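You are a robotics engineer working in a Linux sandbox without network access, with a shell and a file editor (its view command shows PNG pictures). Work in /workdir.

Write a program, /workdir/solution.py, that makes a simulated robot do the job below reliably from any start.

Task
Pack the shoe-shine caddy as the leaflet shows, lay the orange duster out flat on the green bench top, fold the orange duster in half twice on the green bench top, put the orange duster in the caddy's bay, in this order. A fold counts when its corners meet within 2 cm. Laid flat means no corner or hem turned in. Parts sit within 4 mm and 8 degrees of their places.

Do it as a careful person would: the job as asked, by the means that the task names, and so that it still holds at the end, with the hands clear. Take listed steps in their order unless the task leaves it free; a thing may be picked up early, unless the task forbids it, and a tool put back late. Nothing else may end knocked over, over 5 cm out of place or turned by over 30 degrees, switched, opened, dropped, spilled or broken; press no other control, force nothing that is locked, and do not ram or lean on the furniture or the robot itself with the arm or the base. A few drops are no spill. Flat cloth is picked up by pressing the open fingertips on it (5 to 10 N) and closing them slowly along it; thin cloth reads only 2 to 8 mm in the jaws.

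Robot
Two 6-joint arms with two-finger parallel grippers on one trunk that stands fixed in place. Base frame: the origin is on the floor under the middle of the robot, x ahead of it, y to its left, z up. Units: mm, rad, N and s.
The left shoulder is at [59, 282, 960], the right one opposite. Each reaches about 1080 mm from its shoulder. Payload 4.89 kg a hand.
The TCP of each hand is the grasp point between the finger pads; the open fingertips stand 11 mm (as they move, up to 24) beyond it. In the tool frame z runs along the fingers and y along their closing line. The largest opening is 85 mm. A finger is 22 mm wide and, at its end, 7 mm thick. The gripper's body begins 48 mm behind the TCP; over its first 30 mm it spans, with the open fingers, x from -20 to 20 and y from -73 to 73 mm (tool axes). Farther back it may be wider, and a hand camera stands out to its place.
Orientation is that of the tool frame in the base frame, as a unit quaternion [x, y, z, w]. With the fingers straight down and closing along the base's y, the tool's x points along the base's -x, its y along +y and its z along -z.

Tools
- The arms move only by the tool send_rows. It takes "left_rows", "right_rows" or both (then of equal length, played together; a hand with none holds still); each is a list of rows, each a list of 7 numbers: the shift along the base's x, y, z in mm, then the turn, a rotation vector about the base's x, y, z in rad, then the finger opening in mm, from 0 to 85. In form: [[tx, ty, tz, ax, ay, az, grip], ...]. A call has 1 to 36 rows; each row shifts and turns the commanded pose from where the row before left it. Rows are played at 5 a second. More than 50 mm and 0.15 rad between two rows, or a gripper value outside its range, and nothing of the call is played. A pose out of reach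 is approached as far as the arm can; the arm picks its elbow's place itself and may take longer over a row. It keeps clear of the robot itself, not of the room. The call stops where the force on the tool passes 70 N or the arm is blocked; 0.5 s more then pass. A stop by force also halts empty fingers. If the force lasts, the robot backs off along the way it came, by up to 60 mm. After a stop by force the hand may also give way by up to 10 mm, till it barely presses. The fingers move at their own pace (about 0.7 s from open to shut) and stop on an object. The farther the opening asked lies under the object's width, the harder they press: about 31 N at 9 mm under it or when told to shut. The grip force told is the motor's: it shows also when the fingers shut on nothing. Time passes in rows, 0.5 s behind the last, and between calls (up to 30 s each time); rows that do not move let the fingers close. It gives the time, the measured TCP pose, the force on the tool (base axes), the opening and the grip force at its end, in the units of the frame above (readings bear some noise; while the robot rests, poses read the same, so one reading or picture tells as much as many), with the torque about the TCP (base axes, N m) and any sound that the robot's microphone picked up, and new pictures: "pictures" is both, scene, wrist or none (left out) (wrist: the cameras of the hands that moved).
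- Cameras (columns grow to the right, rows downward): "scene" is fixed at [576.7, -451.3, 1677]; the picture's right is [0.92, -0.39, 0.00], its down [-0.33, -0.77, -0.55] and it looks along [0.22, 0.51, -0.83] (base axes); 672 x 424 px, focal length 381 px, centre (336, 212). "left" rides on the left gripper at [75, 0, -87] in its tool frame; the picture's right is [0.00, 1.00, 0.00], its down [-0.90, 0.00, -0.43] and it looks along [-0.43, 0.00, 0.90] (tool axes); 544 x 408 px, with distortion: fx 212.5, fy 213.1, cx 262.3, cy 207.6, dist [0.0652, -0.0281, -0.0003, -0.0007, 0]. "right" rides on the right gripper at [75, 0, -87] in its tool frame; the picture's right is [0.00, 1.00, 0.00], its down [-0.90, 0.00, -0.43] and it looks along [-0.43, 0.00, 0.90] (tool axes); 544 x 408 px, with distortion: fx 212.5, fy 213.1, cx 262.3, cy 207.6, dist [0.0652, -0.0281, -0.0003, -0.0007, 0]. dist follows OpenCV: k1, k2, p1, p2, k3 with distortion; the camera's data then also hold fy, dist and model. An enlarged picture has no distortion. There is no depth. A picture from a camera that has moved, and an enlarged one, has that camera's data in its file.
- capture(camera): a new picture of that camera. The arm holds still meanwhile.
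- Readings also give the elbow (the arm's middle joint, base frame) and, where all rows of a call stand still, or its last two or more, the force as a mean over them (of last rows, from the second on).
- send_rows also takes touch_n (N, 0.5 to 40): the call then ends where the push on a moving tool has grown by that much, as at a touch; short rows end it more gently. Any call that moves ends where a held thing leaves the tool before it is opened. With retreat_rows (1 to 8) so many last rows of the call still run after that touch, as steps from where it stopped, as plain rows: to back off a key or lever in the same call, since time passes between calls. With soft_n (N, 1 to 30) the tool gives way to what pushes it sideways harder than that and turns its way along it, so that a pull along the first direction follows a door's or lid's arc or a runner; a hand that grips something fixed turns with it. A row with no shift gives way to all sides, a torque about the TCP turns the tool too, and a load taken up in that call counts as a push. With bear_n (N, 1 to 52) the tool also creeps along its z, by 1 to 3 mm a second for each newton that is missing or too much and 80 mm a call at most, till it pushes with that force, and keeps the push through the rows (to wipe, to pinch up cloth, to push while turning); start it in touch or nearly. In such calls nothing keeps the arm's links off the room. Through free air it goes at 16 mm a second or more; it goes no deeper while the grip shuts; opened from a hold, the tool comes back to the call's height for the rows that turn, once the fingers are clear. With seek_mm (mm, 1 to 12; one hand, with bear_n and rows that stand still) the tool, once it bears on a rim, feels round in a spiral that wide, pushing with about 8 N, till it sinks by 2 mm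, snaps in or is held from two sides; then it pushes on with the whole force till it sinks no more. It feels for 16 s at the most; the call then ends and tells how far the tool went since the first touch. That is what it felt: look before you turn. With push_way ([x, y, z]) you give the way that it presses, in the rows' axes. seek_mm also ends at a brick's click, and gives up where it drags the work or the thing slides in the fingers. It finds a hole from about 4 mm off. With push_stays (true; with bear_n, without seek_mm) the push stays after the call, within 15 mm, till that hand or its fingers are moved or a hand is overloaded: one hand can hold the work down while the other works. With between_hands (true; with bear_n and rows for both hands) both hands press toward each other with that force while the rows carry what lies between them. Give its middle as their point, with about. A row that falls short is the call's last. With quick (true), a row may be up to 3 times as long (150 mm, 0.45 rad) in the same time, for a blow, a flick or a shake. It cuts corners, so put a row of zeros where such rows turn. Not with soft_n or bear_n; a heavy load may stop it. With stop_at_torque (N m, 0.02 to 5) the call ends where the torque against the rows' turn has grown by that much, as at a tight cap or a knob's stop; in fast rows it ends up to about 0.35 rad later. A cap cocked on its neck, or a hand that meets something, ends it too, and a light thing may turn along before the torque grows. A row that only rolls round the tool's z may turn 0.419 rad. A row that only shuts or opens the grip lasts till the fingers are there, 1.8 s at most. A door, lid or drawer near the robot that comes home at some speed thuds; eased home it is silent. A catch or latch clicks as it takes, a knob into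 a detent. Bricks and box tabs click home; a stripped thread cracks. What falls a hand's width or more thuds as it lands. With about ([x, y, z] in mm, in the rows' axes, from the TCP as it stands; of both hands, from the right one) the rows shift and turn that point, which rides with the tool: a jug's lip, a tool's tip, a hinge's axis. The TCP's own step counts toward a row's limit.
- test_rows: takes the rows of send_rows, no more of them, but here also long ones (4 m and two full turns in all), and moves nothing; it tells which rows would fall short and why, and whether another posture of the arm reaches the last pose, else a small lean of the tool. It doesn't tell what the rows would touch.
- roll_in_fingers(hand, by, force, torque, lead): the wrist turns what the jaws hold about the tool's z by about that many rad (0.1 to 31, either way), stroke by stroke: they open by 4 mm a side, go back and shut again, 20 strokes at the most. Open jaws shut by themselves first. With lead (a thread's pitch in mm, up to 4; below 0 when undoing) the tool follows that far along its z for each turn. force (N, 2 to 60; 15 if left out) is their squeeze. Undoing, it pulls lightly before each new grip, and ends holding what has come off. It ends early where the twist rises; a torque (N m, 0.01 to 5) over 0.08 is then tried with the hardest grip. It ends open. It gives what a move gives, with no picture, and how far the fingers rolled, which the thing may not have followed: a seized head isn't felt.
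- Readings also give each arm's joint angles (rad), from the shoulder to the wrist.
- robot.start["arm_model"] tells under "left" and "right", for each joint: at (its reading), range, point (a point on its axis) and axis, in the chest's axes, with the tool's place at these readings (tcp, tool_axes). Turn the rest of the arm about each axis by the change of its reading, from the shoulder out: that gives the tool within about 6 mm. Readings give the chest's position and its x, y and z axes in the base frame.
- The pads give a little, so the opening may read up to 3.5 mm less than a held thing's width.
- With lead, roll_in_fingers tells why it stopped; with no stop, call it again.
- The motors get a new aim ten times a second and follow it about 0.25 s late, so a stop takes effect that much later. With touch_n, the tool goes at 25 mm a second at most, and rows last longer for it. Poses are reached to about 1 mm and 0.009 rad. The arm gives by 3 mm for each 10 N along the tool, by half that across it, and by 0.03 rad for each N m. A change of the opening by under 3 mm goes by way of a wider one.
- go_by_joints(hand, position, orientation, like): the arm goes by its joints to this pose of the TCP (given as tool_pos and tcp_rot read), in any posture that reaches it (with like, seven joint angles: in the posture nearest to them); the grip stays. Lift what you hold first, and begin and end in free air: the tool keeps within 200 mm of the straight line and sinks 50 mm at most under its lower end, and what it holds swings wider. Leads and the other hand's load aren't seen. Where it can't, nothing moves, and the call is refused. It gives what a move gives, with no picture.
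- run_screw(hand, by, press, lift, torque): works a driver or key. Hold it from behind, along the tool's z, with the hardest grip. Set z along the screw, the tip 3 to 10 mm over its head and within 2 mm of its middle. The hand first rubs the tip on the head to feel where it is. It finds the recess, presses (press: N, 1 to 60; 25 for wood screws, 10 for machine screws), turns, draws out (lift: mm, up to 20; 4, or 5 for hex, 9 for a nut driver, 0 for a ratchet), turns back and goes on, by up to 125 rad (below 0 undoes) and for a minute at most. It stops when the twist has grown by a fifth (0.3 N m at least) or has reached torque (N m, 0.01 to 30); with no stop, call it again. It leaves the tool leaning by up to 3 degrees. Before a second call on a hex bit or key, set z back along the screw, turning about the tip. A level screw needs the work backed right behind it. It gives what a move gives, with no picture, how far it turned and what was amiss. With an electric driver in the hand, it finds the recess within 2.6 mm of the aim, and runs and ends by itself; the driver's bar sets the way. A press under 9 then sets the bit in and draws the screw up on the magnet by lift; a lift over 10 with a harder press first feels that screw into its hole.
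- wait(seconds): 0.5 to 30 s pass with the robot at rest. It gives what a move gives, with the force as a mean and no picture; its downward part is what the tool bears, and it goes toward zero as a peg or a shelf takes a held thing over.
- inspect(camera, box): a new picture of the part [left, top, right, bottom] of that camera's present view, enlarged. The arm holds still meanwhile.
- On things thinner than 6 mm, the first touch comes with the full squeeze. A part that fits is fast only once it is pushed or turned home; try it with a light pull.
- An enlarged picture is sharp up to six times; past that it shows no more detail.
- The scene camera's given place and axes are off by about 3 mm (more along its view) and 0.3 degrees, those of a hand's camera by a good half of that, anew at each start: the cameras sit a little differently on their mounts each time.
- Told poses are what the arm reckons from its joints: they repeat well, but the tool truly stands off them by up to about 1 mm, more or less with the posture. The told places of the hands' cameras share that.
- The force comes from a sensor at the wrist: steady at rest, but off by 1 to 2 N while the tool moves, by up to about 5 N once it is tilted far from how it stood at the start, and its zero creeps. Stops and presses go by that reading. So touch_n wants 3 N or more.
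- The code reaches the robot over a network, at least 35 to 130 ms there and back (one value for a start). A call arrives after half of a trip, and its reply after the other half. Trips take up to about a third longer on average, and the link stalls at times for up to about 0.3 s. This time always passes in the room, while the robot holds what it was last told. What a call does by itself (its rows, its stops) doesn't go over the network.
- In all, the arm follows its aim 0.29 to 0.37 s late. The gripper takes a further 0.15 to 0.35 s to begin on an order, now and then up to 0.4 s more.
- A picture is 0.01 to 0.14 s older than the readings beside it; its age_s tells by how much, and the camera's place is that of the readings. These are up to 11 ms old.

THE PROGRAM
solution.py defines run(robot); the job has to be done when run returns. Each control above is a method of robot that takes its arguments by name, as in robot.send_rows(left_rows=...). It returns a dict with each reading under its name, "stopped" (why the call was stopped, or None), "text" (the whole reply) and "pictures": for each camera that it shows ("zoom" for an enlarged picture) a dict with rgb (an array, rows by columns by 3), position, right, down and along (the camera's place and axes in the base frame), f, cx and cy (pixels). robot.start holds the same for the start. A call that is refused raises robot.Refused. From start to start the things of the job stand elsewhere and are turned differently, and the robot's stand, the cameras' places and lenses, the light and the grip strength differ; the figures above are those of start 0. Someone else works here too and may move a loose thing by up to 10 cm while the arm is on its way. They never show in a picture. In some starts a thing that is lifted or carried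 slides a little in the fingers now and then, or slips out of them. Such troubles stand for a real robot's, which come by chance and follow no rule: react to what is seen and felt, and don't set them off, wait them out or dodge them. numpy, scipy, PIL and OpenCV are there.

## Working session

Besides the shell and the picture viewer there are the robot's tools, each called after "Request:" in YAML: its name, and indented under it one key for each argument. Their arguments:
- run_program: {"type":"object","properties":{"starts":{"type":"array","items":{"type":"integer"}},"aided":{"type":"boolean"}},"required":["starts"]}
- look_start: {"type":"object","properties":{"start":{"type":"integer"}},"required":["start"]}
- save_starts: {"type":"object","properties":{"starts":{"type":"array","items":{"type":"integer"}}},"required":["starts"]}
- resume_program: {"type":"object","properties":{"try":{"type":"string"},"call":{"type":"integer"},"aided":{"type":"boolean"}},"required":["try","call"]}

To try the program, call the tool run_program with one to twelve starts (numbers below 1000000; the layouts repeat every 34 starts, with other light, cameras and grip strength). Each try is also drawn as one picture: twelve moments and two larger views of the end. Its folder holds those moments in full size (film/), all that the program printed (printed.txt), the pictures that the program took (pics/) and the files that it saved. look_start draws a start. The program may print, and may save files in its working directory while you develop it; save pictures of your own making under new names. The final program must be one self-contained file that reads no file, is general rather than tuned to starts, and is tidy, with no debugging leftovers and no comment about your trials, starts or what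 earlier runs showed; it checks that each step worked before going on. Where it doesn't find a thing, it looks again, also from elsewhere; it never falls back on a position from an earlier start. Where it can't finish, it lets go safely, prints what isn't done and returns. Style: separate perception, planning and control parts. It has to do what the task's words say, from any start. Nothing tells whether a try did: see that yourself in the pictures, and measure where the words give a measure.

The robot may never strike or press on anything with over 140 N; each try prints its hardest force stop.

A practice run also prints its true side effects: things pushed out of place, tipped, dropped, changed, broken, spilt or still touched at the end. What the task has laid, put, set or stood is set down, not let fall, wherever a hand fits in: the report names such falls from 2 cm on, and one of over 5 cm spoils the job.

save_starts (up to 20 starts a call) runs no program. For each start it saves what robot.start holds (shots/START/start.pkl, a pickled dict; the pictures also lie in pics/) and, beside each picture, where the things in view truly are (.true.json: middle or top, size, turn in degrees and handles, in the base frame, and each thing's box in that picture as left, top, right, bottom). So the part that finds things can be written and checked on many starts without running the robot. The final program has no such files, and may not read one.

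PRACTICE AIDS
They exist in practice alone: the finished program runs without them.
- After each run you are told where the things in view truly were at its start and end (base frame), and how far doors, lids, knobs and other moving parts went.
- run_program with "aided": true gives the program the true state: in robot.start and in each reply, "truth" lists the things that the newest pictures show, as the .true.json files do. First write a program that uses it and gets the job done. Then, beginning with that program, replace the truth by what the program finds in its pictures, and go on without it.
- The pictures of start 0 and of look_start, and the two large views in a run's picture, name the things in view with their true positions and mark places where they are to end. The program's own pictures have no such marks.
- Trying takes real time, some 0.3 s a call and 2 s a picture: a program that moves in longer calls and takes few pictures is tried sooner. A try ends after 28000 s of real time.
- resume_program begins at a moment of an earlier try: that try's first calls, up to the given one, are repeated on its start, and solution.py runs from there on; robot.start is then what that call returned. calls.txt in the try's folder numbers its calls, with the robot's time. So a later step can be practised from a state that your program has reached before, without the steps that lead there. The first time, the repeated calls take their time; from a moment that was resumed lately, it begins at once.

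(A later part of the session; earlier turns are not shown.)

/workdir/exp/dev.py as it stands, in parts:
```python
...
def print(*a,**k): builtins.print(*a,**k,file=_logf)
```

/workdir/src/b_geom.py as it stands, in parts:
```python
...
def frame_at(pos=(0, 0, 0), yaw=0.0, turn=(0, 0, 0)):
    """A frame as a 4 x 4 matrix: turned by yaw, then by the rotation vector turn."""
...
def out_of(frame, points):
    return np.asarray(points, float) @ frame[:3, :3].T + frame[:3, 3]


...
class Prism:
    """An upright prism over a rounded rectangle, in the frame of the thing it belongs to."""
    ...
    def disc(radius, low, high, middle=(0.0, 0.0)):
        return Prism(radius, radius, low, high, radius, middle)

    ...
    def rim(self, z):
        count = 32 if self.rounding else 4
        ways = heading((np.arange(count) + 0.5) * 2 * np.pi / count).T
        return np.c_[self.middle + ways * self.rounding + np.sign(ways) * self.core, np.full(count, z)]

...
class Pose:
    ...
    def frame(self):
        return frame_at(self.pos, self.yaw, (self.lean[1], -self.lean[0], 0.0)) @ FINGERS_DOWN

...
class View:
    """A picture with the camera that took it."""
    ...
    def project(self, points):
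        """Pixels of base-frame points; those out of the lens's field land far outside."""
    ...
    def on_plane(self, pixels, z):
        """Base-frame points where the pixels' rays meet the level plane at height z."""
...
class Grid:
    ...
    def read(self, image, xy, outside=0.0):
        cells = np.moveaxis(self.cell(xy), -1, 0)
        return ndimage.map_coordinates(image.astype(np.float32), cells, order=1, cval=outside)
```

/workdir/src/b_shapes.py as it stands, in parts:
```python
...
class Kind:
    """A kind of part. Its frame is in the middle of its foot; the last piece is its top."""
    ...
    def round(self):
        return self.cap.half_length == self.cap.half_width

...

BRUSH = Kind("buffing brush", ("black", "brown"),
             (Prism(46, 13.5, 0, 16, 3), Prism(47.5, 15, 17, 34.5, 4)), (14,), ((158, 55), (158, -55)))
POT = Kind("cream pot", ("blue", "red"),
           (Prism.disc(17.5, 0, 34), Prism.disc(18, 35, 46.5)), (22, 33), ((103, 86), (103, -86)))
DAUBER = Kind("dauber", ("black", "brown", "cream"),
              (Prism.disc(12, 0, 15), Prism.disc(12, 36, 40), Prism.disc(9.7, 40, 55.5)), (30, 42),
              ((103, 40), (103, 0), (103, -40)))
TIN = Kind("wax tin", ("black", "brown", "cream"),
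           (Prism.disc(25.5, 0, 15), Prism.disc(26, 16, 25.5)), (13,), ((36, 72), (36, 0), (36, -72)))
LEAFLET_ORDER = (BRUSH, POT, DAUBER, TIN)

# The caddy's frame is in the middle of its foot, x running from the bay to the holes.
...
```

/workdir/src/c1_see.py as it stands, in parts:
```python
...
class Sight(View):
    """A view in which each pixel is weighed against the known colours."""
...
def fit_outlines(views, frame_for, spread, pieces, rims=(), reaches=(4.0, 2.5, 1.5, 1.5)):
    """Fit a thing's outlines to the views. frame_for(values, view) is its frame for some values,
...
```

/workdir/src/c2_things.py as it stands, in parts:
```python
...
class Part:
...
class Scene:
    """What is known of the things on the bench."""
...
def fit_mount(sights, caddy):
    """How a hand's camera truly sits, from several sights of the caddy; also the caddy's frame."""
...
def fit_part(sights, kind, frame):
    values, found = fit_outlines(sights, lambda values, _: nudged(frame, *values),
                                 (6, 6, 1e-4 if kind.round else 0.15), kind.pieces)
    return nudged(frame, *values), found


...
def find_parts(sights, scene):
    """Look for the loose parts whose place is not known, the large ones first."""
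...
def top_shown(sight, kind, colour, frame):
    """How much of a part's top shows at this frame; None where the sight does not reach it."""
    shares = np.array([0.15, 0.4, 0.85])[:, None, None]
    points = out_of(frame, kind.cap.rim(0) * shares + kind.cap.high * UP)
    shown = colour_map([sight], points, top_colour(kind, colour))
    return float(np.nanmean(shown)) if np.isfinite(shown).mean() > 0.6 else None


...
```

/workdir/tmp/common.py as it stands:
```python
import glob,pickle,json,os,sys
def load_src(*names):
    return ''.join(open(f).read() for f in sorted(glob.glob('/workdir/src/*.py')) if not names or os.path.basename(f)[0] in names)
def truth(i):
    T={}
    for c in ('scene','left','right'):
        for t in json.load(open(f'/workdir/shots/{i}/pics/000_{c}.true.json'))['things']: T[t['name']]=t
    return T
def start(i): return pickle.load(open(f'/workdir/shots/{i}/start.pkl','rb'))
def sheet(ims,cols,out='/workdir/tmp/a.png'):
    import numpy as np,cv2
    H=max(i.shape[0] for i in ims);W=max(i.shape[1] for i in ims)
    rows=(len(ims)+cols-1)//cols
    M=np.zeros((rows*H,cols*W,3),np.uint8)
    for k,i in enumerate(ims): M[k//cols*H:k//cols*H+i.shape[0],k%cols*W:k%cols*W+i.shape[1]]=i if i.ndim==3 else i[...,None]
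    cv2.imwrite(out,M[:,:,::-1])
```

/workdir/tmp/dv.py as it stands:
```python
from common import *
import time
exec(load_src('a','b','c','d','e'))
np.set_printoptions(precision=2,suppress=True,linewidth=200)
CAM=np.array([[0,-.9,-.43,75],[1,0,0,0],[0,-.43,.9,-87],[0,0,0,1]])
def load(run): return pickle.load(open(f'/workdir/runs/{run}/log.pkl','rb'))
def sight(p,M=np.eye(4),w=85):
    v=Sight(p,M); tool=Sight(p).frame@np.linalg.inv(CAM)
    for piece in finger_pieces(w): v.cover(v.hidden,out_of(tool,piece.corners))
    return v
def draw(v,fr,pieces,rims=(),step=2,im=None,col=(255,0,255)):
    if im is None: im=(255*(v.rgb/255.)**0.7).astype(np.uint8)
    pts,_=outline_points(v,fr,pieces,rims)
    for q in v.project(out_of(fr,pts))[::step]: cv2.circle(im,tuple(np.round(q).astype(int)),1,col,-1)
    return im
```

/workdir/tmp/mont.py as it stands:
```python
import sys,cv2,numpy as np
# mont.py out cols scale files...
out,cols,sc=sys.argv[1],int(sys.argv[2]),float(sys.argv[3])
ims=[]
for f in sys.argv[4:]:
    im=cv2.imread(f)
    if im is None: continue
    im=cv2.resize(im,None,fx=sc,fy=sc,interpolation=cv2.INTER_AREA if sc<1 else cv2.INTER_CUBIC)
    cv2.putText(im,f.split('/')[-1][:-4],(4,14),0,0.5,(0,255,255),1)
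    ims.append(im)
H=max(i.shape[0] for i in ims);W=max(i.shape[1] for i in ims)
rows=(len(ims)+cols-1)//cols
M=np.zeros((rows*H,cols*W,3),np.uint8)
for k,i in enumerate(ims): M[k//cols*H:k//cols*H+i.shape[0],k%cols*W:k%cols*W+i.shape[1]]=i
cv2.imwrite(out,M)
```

View /workdir/tmp/a.png

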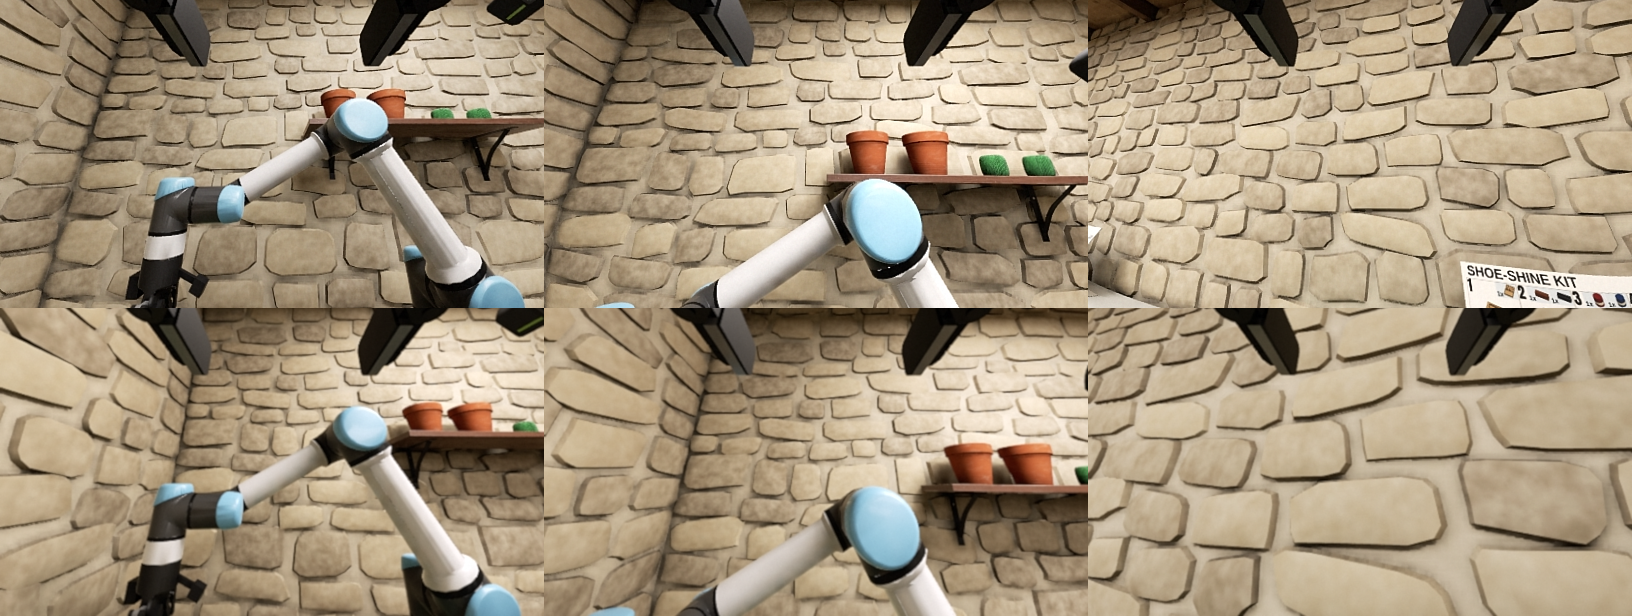

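```bash
cd /workdir/tmp; cat > p9.py <<'E'
exec(open('dv.py').read())
np.set_printoptions(precision=0,suppress=True)
V=[View(p) for r in ('016_start0','016_start6') for n,c,p,t in load(r)[:2]]
off=[(980-355,200-695,0)]*2+[(580-355,150-695,0)]*2
def tri(px):
    px=[(543-u,407-(v+100)) if u else None for u,v in px]
    r=optimize.least_squares(lambda X:np.concatenate([v.project(X+o)-q for v,o,q in zip(V,off,px) if q]),[-200,0,1350]); return r.x,r.fun
print('front corner',tri([(308,121),(283,177),(0,0),(380,180)]))
print('bracket foot',tri([(331,177),(0,0),(418,178),(415,235)]))
print('pot top',tri([(338,90),(323,132),(424,96),(427,137)]))
print('room corner',tri([(92,160),(52,130),(170,160),(0,0)]))
E
python3 p9.py; cd ..; python3 tmp/mont.py tmp/a.png 2 0.8 shots/6/pics/000_scene.png shots/1/pics/000_scene.png shots/11/pics/000_scene.png shots/9/pics/000_scene.png
```

```text
front corner (array([-278., -166., 1415.]), array([ 4., -8.,  1.,  2., -4.,  4.]))
bracket foot (array([-391., -226., 1210.]), array([ 0., -0.,  2., -0., -2.,  1.]))
pot top (array([-423.,  -74., 1556.]), array([ 0., -2.,  1., -0., -1.,  0., -0.,  2.]))
room corner (array([1189., -817., 1508.]), array([ -5.,  21.,  -7., -36.,  14.,  21.]))
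```

View /workdir/tmp/a.png

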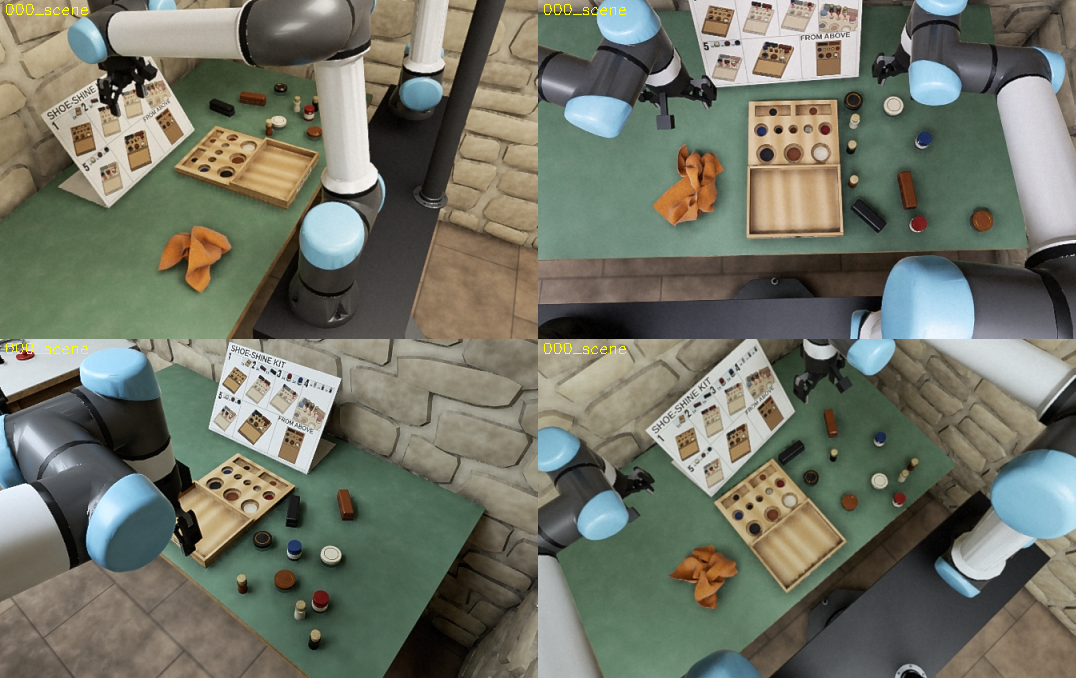

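```bash
cd /workdir/tmp; cat > p10.py <<'E'
exec(open('dv.py').read())
LL=load('014_start4'); L={n:p for n,c,p,t in LL}; T={x['name']:x for x in LL[5][3]}
c0=frame_at([595,-10,740])
M,cd,f=fit_mount([sight(L[n]) for n in (9,11,13)],c0)
S=[sight(L[n],M) for n in (17,19,21,23,25)]
sc=Scene([Part(k,c) for k in LEAFLET_ORDER for c in k.colours],cd,np.array([730-355,100-695.]))
t0=time.time(); find_parts(S,sc); print(time.time()-t0)
for p in sc.parts:
    t=T[p.name]; fr=frame_at([*t['centre'][:2],740],np.radians(t['yaw']))
    print(p.name,None if p.frame is None else p.frame[:2,3]-t['centre'][:2],[None if (x:=top_shown(v,p.kind,p.colour,fr if p.frame is None else p.frame)) is None else round(x,2) for v in S])
sheet([v.rgb for v in S],3)
E
python3 p10.py
```

```text
6.70957088470459
black buffing brush [-2.71 -0.38] [None, None, 0.94, 0.92, 0.96]
brown buffing brush [-1.22  0.68] [0.72, 0.79, 0.61, None, None]
blue cream pot [-1.61 -0.94] [1.0, 1.0, 0.96, None, None]
red cream pot [-1.63 -0.91] [1.0, 0.99, None, None, None]
black dauber [-2.01  0.7 ] [0.87, 0.86, None, None, None]
brown dauber [-2.03  0.21] [0.86, 0.86, None, None, None]
cream dauber [-2.09 -0.07] [None, None, 0.85, 0.86, 0.85]
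black wax tin None [0.93, 0.92, 0.37, None, 0.09]
brown wax tin [-1.55 -0.55] [0.55, None, None, None, None]
cream wax tin [-1.74 -0.71] [None, 0.86, 0.9, 0.94, 0.92]
```

View /workdir/tmp/a.png

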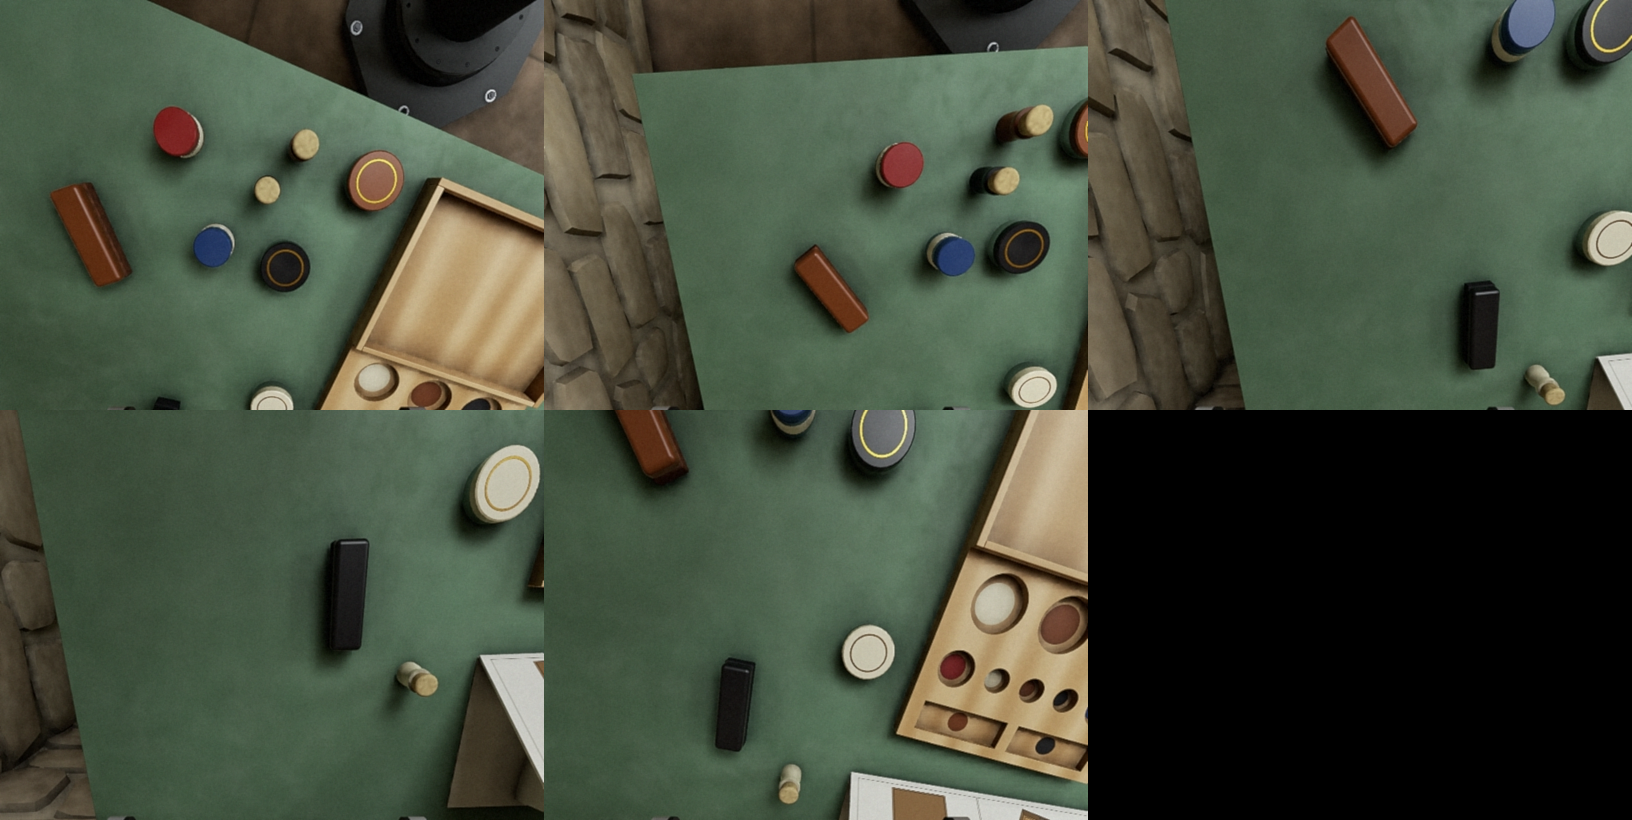

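```bash
cd /workdir/tmp; cat > p11.py <<'E'
exec(open('dv.py').read())
ims=[]
LL=load('012_start4')
for n,c,p,t in LL: print(n,c,p['position'].round(),p['along'].round(2),round(p['f']))
sheet([cv2.resize(p['rgb'],(408,306)) for n,c,p,t in LL][:12],4)
E
python3 p11.py
```

```text
3 right [ 564. -331.  988.] [ 0.43  0.   -0.9 ] 212
4 right [ 564. -331.  988.] [ 0.43  0.   -0.9 ] 212
5 right [ 564. -331.  988.] [ 0.43  0.   -0.9 ] 212
6 zoom [ 564. -331.  988.] [ 0.43  0.   -0.9 ] 1291
7 right [ 564. -331.  988.] [ 0.43  0.   -0.9 ] 212
8 right [ 564. -331.  988.] [ 0.43  0.   -0.9 ] 212
9 right [ 564. -331.  988.] [ 0.43  0.   -0.9 ] 212
10 zoom [ 564. -331.  988.] [ 0.43  0.   -0.9 ] 1124
11 right [ 564. -331.  988.] [ 0.43  0.   -0.9 ] 212
12 zoom [ 564. -331.  988.] [ 0.43  0.   -0.9 ] 745
13 right [ 564. -331.  988.] [ 0.43  0.   -0.9 ] 212
14 zoom [ 564. -331.  988.] [ 0.43  0.   -0.9 ] 1310
16 right [ 570. -406.  955.] [ 0.71  0.43 -0.56] 212
17 zoom [ 570. -406.  955.] [ 0.71  0.43 -0.56] 1277
18 right [ 570. -406.  955.] [ 0.71  0.43 -0.56] 212
19 zoom [ 570. -406.  955.] [ 0.71  0.43 -0.56] 1095
20 right [ 570. -406.  955.] [ 0.71  0.43 -0.56] 212
21 zoom [ 570. -406.  955.] [ 0.71  0.43 -0.56] 874
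23 right [597.  50. 896.] [ 0.98 -0.    0.22] 212
24 zoom [597.  50. 896.] [ 0.98 -0.    0.22] 403
25 right [596.  50. 896.] [ 0.98 -0.    0.22] 212
26 zoom [597.  50. 896.] [ 0.98 -0.    0.22] 733
27 right [597.  50. 896.] [ 0.98 -0.    0.22] 212
28 zoom [597.  50. 896.] [ 0.98 -0.    0.22] 733
29 right [597.  50. 896.] [ 0.98 -0.    0.22] 212
30 zoom [597.  50. 896.] [ 0.98 -0.    0.22] 745
31 right [597.  50. 896.] [ 0.98 -0.    0.22] 212
32 zoom [597.  50. 896.] [ 0.98 -0.    0.22] 745
36 left [599. 290. 928.] [ 0.   -0.91  0.41] 212
37 zoom [599. 290. 928.] [ 0.   -0.91  0.41] 490
39 left [599. 290. 927.] [ 0.   -0.91  0.41] 212
40 zoom [599. 290. 927.] [ 0.   -0.91  0.41] 490
42 left [599. 290. 927.] [ 0.   -0.91  0.41] 212
43 zoom [599. 290. 927.] [ 0.   -0.91  0.41] 490
45 left [599. 290. 927.] [ 0.   -0.91  0.41] 212
46 zoom [599. 290. 927.] [ 0.   -0.91  0.41] 370
```

View /workdir/tmp/a.png

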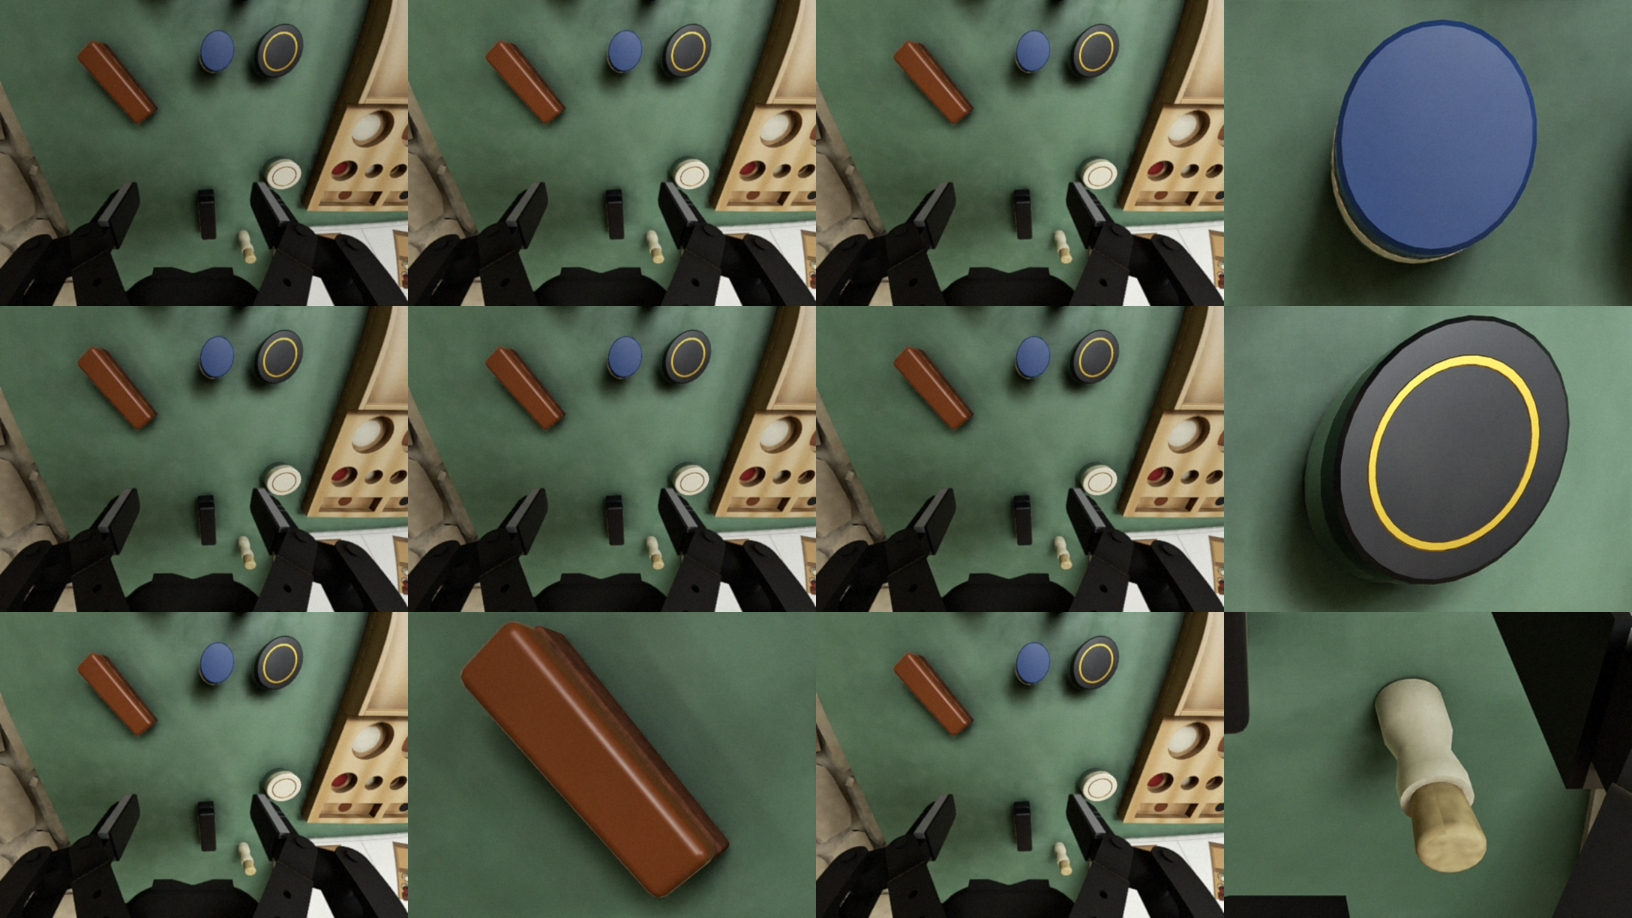

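```bash
cd /workdir/tmp; cat > p11.py <<'E'
exec(open('dv.py').read())
ims=[]
L={n:p for n,c,p,t in load('012_start4')}; T={x['name']:x for x in load('014_start4')[5][3]}
def prof(v,fr,kind):
    im=(255*(v.rgb/255.)**0.6).astype(np.uint8)
    for pc in kind.pieces:
        for z in (pc.low,pc.high): cv2.polylines(im,[np.round(v.project(out_of(fr,pc.rim(z)))*8).astype(np.int32)],True,(255,0,255),1,cv2.LINE_AA,3)
    return im
for n in (17,19,21,14):
    v=Sight(L[n]); c=v.on_plane(v.size/2,760)
    name=min((k for k in T if 'centre' in T[k]),key=lambda k:np.linalg.norm(T[k]['centre'][:2]-c[:2])); t=T[name]
    kind=[k for k in LEAFLET_ORDER if k.name in name][0]
    fr,f=fit_part([v],kind,frame_at([*t['centre'][:2],740],np.radians(t['yaw']))); print(name,fr[:2,3]-t['centre'][:2],f); ims.append(prof(v,fr,kind))
L={n:p for n,c,p,t in load('014_start4')}
for n,name,Tf,hold,M,w,t in pickle.load(open('../runs/014_start4/extra.pkl','rb'))[1:3]:
    v=sight(L[n],M,w); kind=[k for k in LEAFLET_ORDER if k.name in name][0]
    tool=Sight(L[n]).frame@np.linalg.inv(CAM)
    val,f=fit_outlines([v],lambda x,_:tool@frame_at(x)@hold,(2,.3,.3),kind.pieces); print(val,f)
    ims.append(prof(v,tool@frame_at(val)@hold,kind))
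sheet(ims,3)
E
python3 p11.py
```

```text
cream dauber [1.12 2.97] 0.6358024691358025
cream wax tin [-0.7   2.21] 0.8894009216589862
black buffing brush [-0.03  0.54] 0.8333333333333334
cream dauber [ 1.86 -0.9 ] 0.6981981981981982
[-2.13 -0.03  0.07] 0.625
[-1.24  0.04  0.3 ] 0.6710526315789473
```

View /workdir/tmp/a.png

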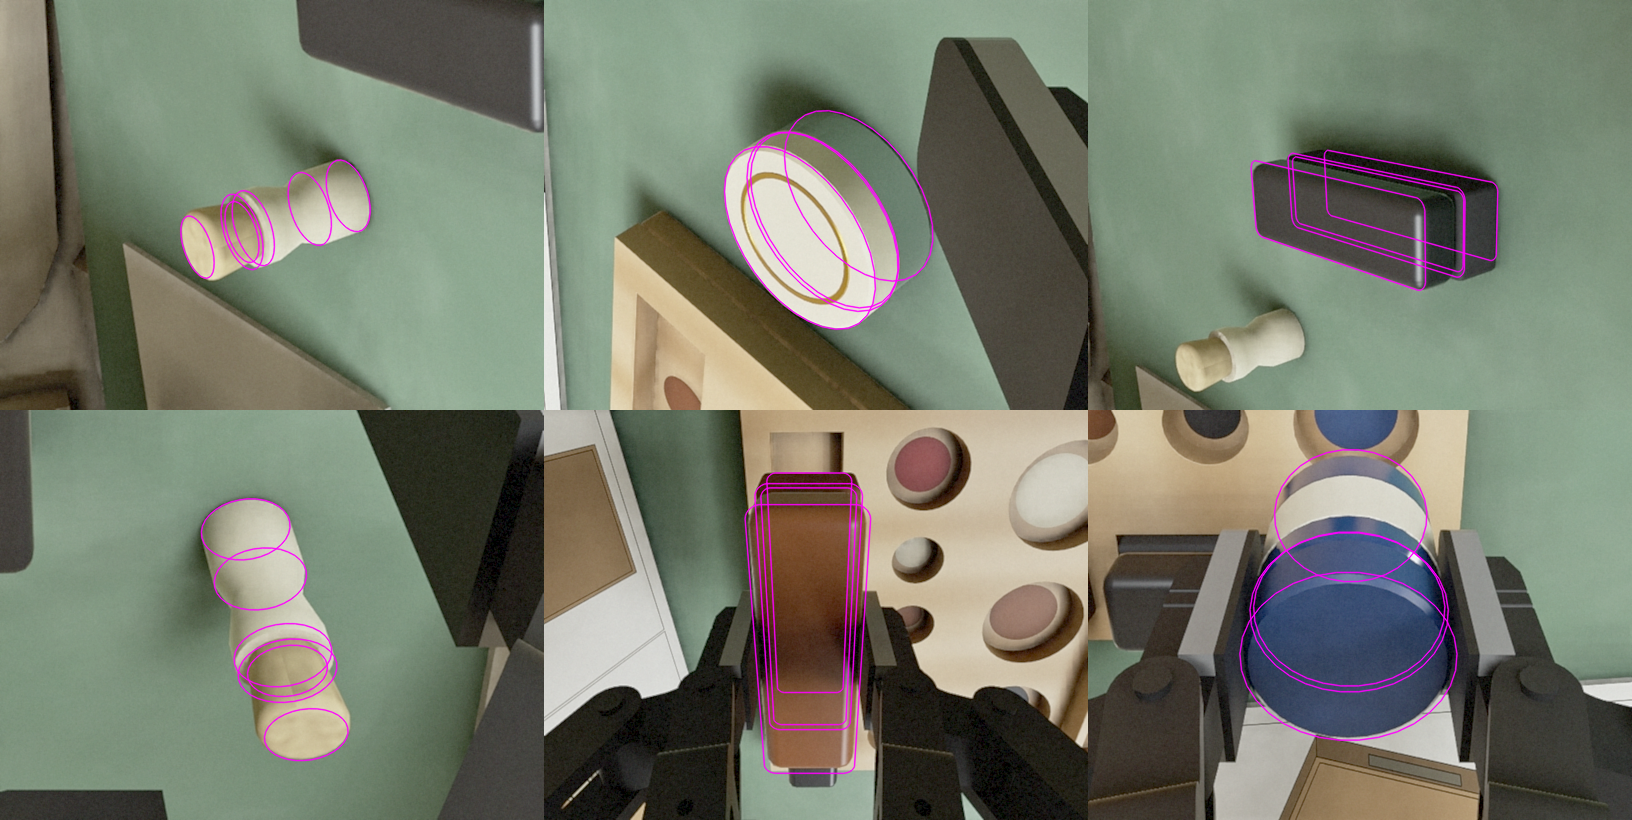

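```bash
cd /workdir && python3 - <<'E'
import re
p='src/b_shapes.py'; s=open(p).read()
a=s.index('BRUSH = Kind('); b=s.index('LEAFLET_ORDER =')
s=s[:a]+'''BRUSH = Kind("buffing brush", ("black", "brown"),
             (Prism(47.3, 15, 0, 17, 1.5), Prism(46.5, 14, 20, 35, 3.5)), (13,), ((157, 55), (157, -55)))
POT = Kind("cream pot", ("blue", "red"),
           (Prism.disc(16.5, 0.5, 10), Prism.disc(17.3, 10, 28), Prism.disc(17.7, 35, 46.5)), (22, 33),
           ((102, 86), (102, -86)))
DAUBER = Kind("dauber", ("black", "brown", "cream"),
              (Prism.disc(12, 0, 15), Prism.disc(12, 34, 39), Prism.disc(10.2, 40, 55.3)), (30, 42),
              ((102, 40), (102, 0), (102, -40)))
TIN = Kind("wax tin", ("black", "brown", "cream"),
           (Prism.disc(25.5, 0, 15), Prism.disc(26, 16, 25.5)), (13,), ((35, 72), (35, 0), (35, -72)))
'''+s[b:]
open(p,'w').write(s)
E
cd tmp; python3 - <<'E'
s=open('p11.py').read().replace("for n in (17,19,21,14):","for n in (21,12):").replace("[1:3]","[0:4]")
exec(s)
E
```

```text
black buffing brush [-0.14  1.4 ] 0.8245614035087719
brown buffing brush [ 1.95 -0.8 ] 0.9608695652173913
[ 1.35 -0.18 -0.  ] 0.8152173913043478
[-2.9  -0.17 -0.02] 0.9772727272727273
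[-1.1   0.04  0.25] 0.7329842931937173
[-0.98  0.01  0.31] 0.7551020408163265
```

View /workdir/tmp/a.png

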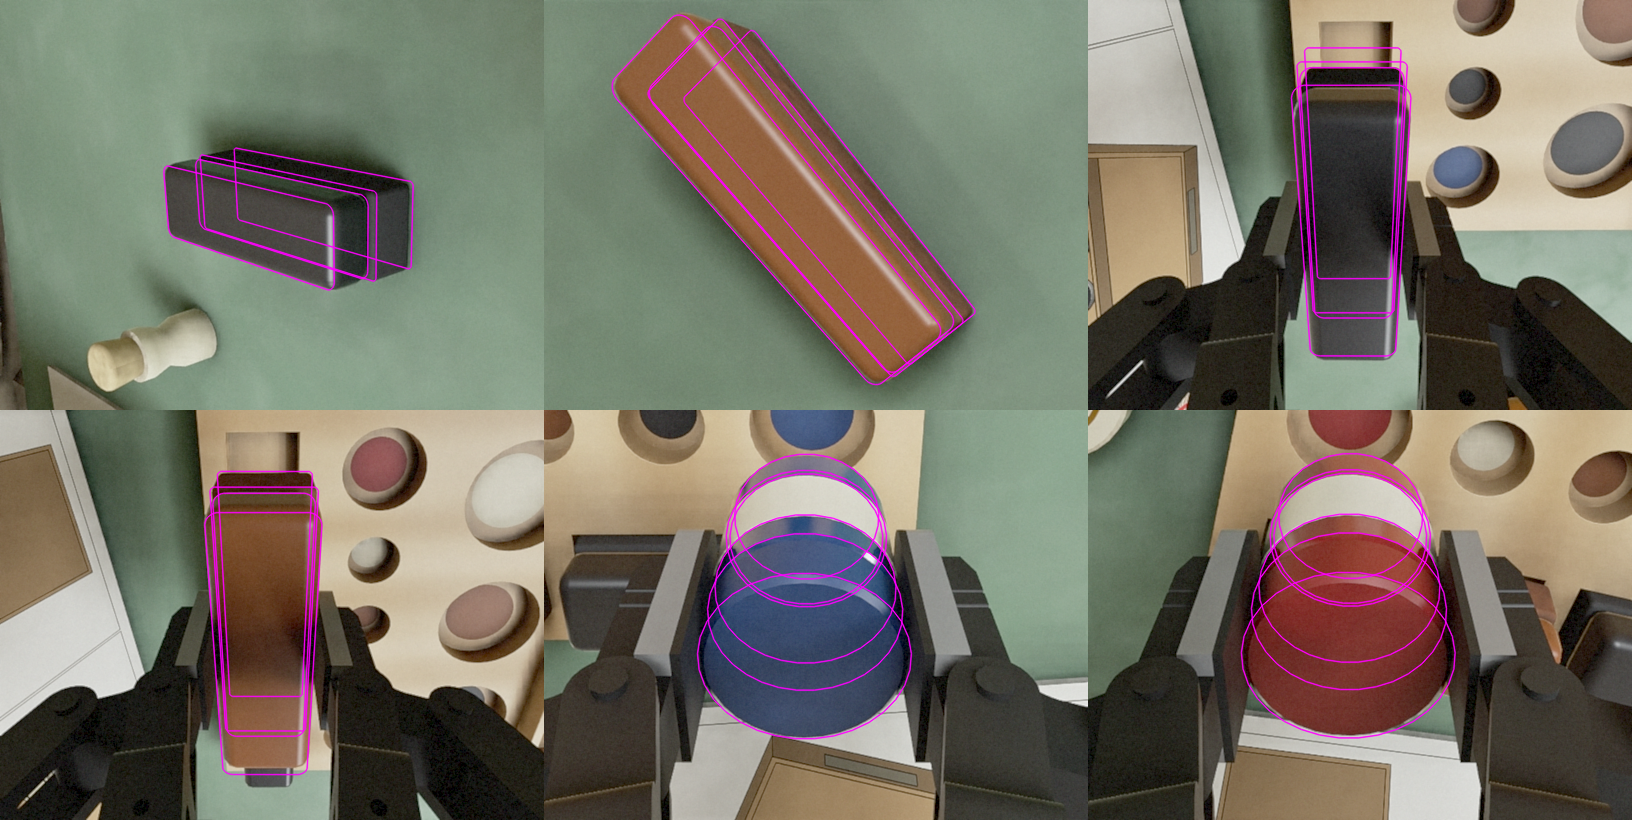

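```bash
cd /workdir/tmp; cat > p9.py <<'E'
exec(open('dv.py').read())
P=[p for r in ('016_start0','016_start6') for n,c,p,t in load(r)[:2]]+[p for n,c,p,t in load('015_start0')[:3]]
ims=[]
for p,(u,v) in zip(P,[(308,121),(283,177),(390,128),(380,180),(302,95),(180,80),(460,60)]):
    im=np.ascontiguousarray(p['rgb'][::-1,::-1]); v+=100; u0,v0=u-30,v-30
    c=cv2.resize(im[v0:v0+70,u0:u0+70],None,fx=5,fy=5,interpolation=cv2.INTER_CUBIC); cv2.putText(c,f'{u0},{v0}',(3,12),0,.5,(0,0,255),1); ims.append(c)
sheet(ims,4)
E
python3 p9.py
```

```text
(no output)
```

View /workdir/tmp/a.png

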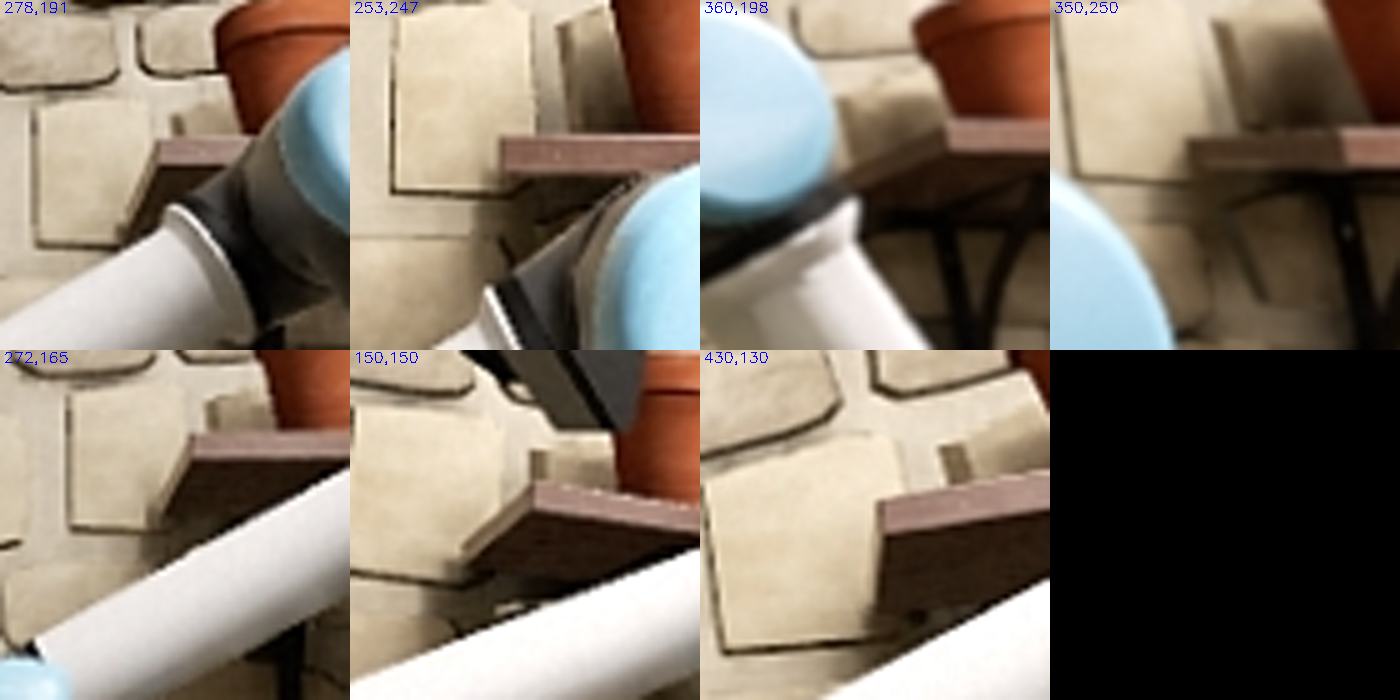

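```bash
cd /workdir/tmp; cat > p9.py <<'E'
exec(open('dv.py').read())
np.set_printoptions(precision=1,suppress=True)
V=[View(p) for r in ('016_start0','016_start6') for n,c,p,t in load(r)[:2]]+[View(p) for n,c,p,t in load('015_start0')[:3]]
off=[(625,-495,0)]*2+[(225,-545,0)]*2+[(625,-495,0)]*3
px=[(278+158/5,191+140/5),(253+152/5,247+139/5),(360+247/5,198+120/5),(350+290/5,250+128/5),(272+192/5,165+84/5),(150+183/5,150+133/5),(430+182/5,130+153/5)]
px=[(543.5-u,407.5-v) for u,v in px]
r=optimize.least_squares(lambda X:np.concatenate([v.project(X+o)-q for v,o,q in zip(V,off,px)]),[-200,0,1350]); print(r.x,r.fun)
E
python3 p9.py
```

```text
[-279.4    2.8 1412. ] [ 0.2 -0.4 -0.2  0.6  0.3 -0.5 -0.6  0.2  0.2 -0.4 -0.4 -0.1  0.4  0.2]
```

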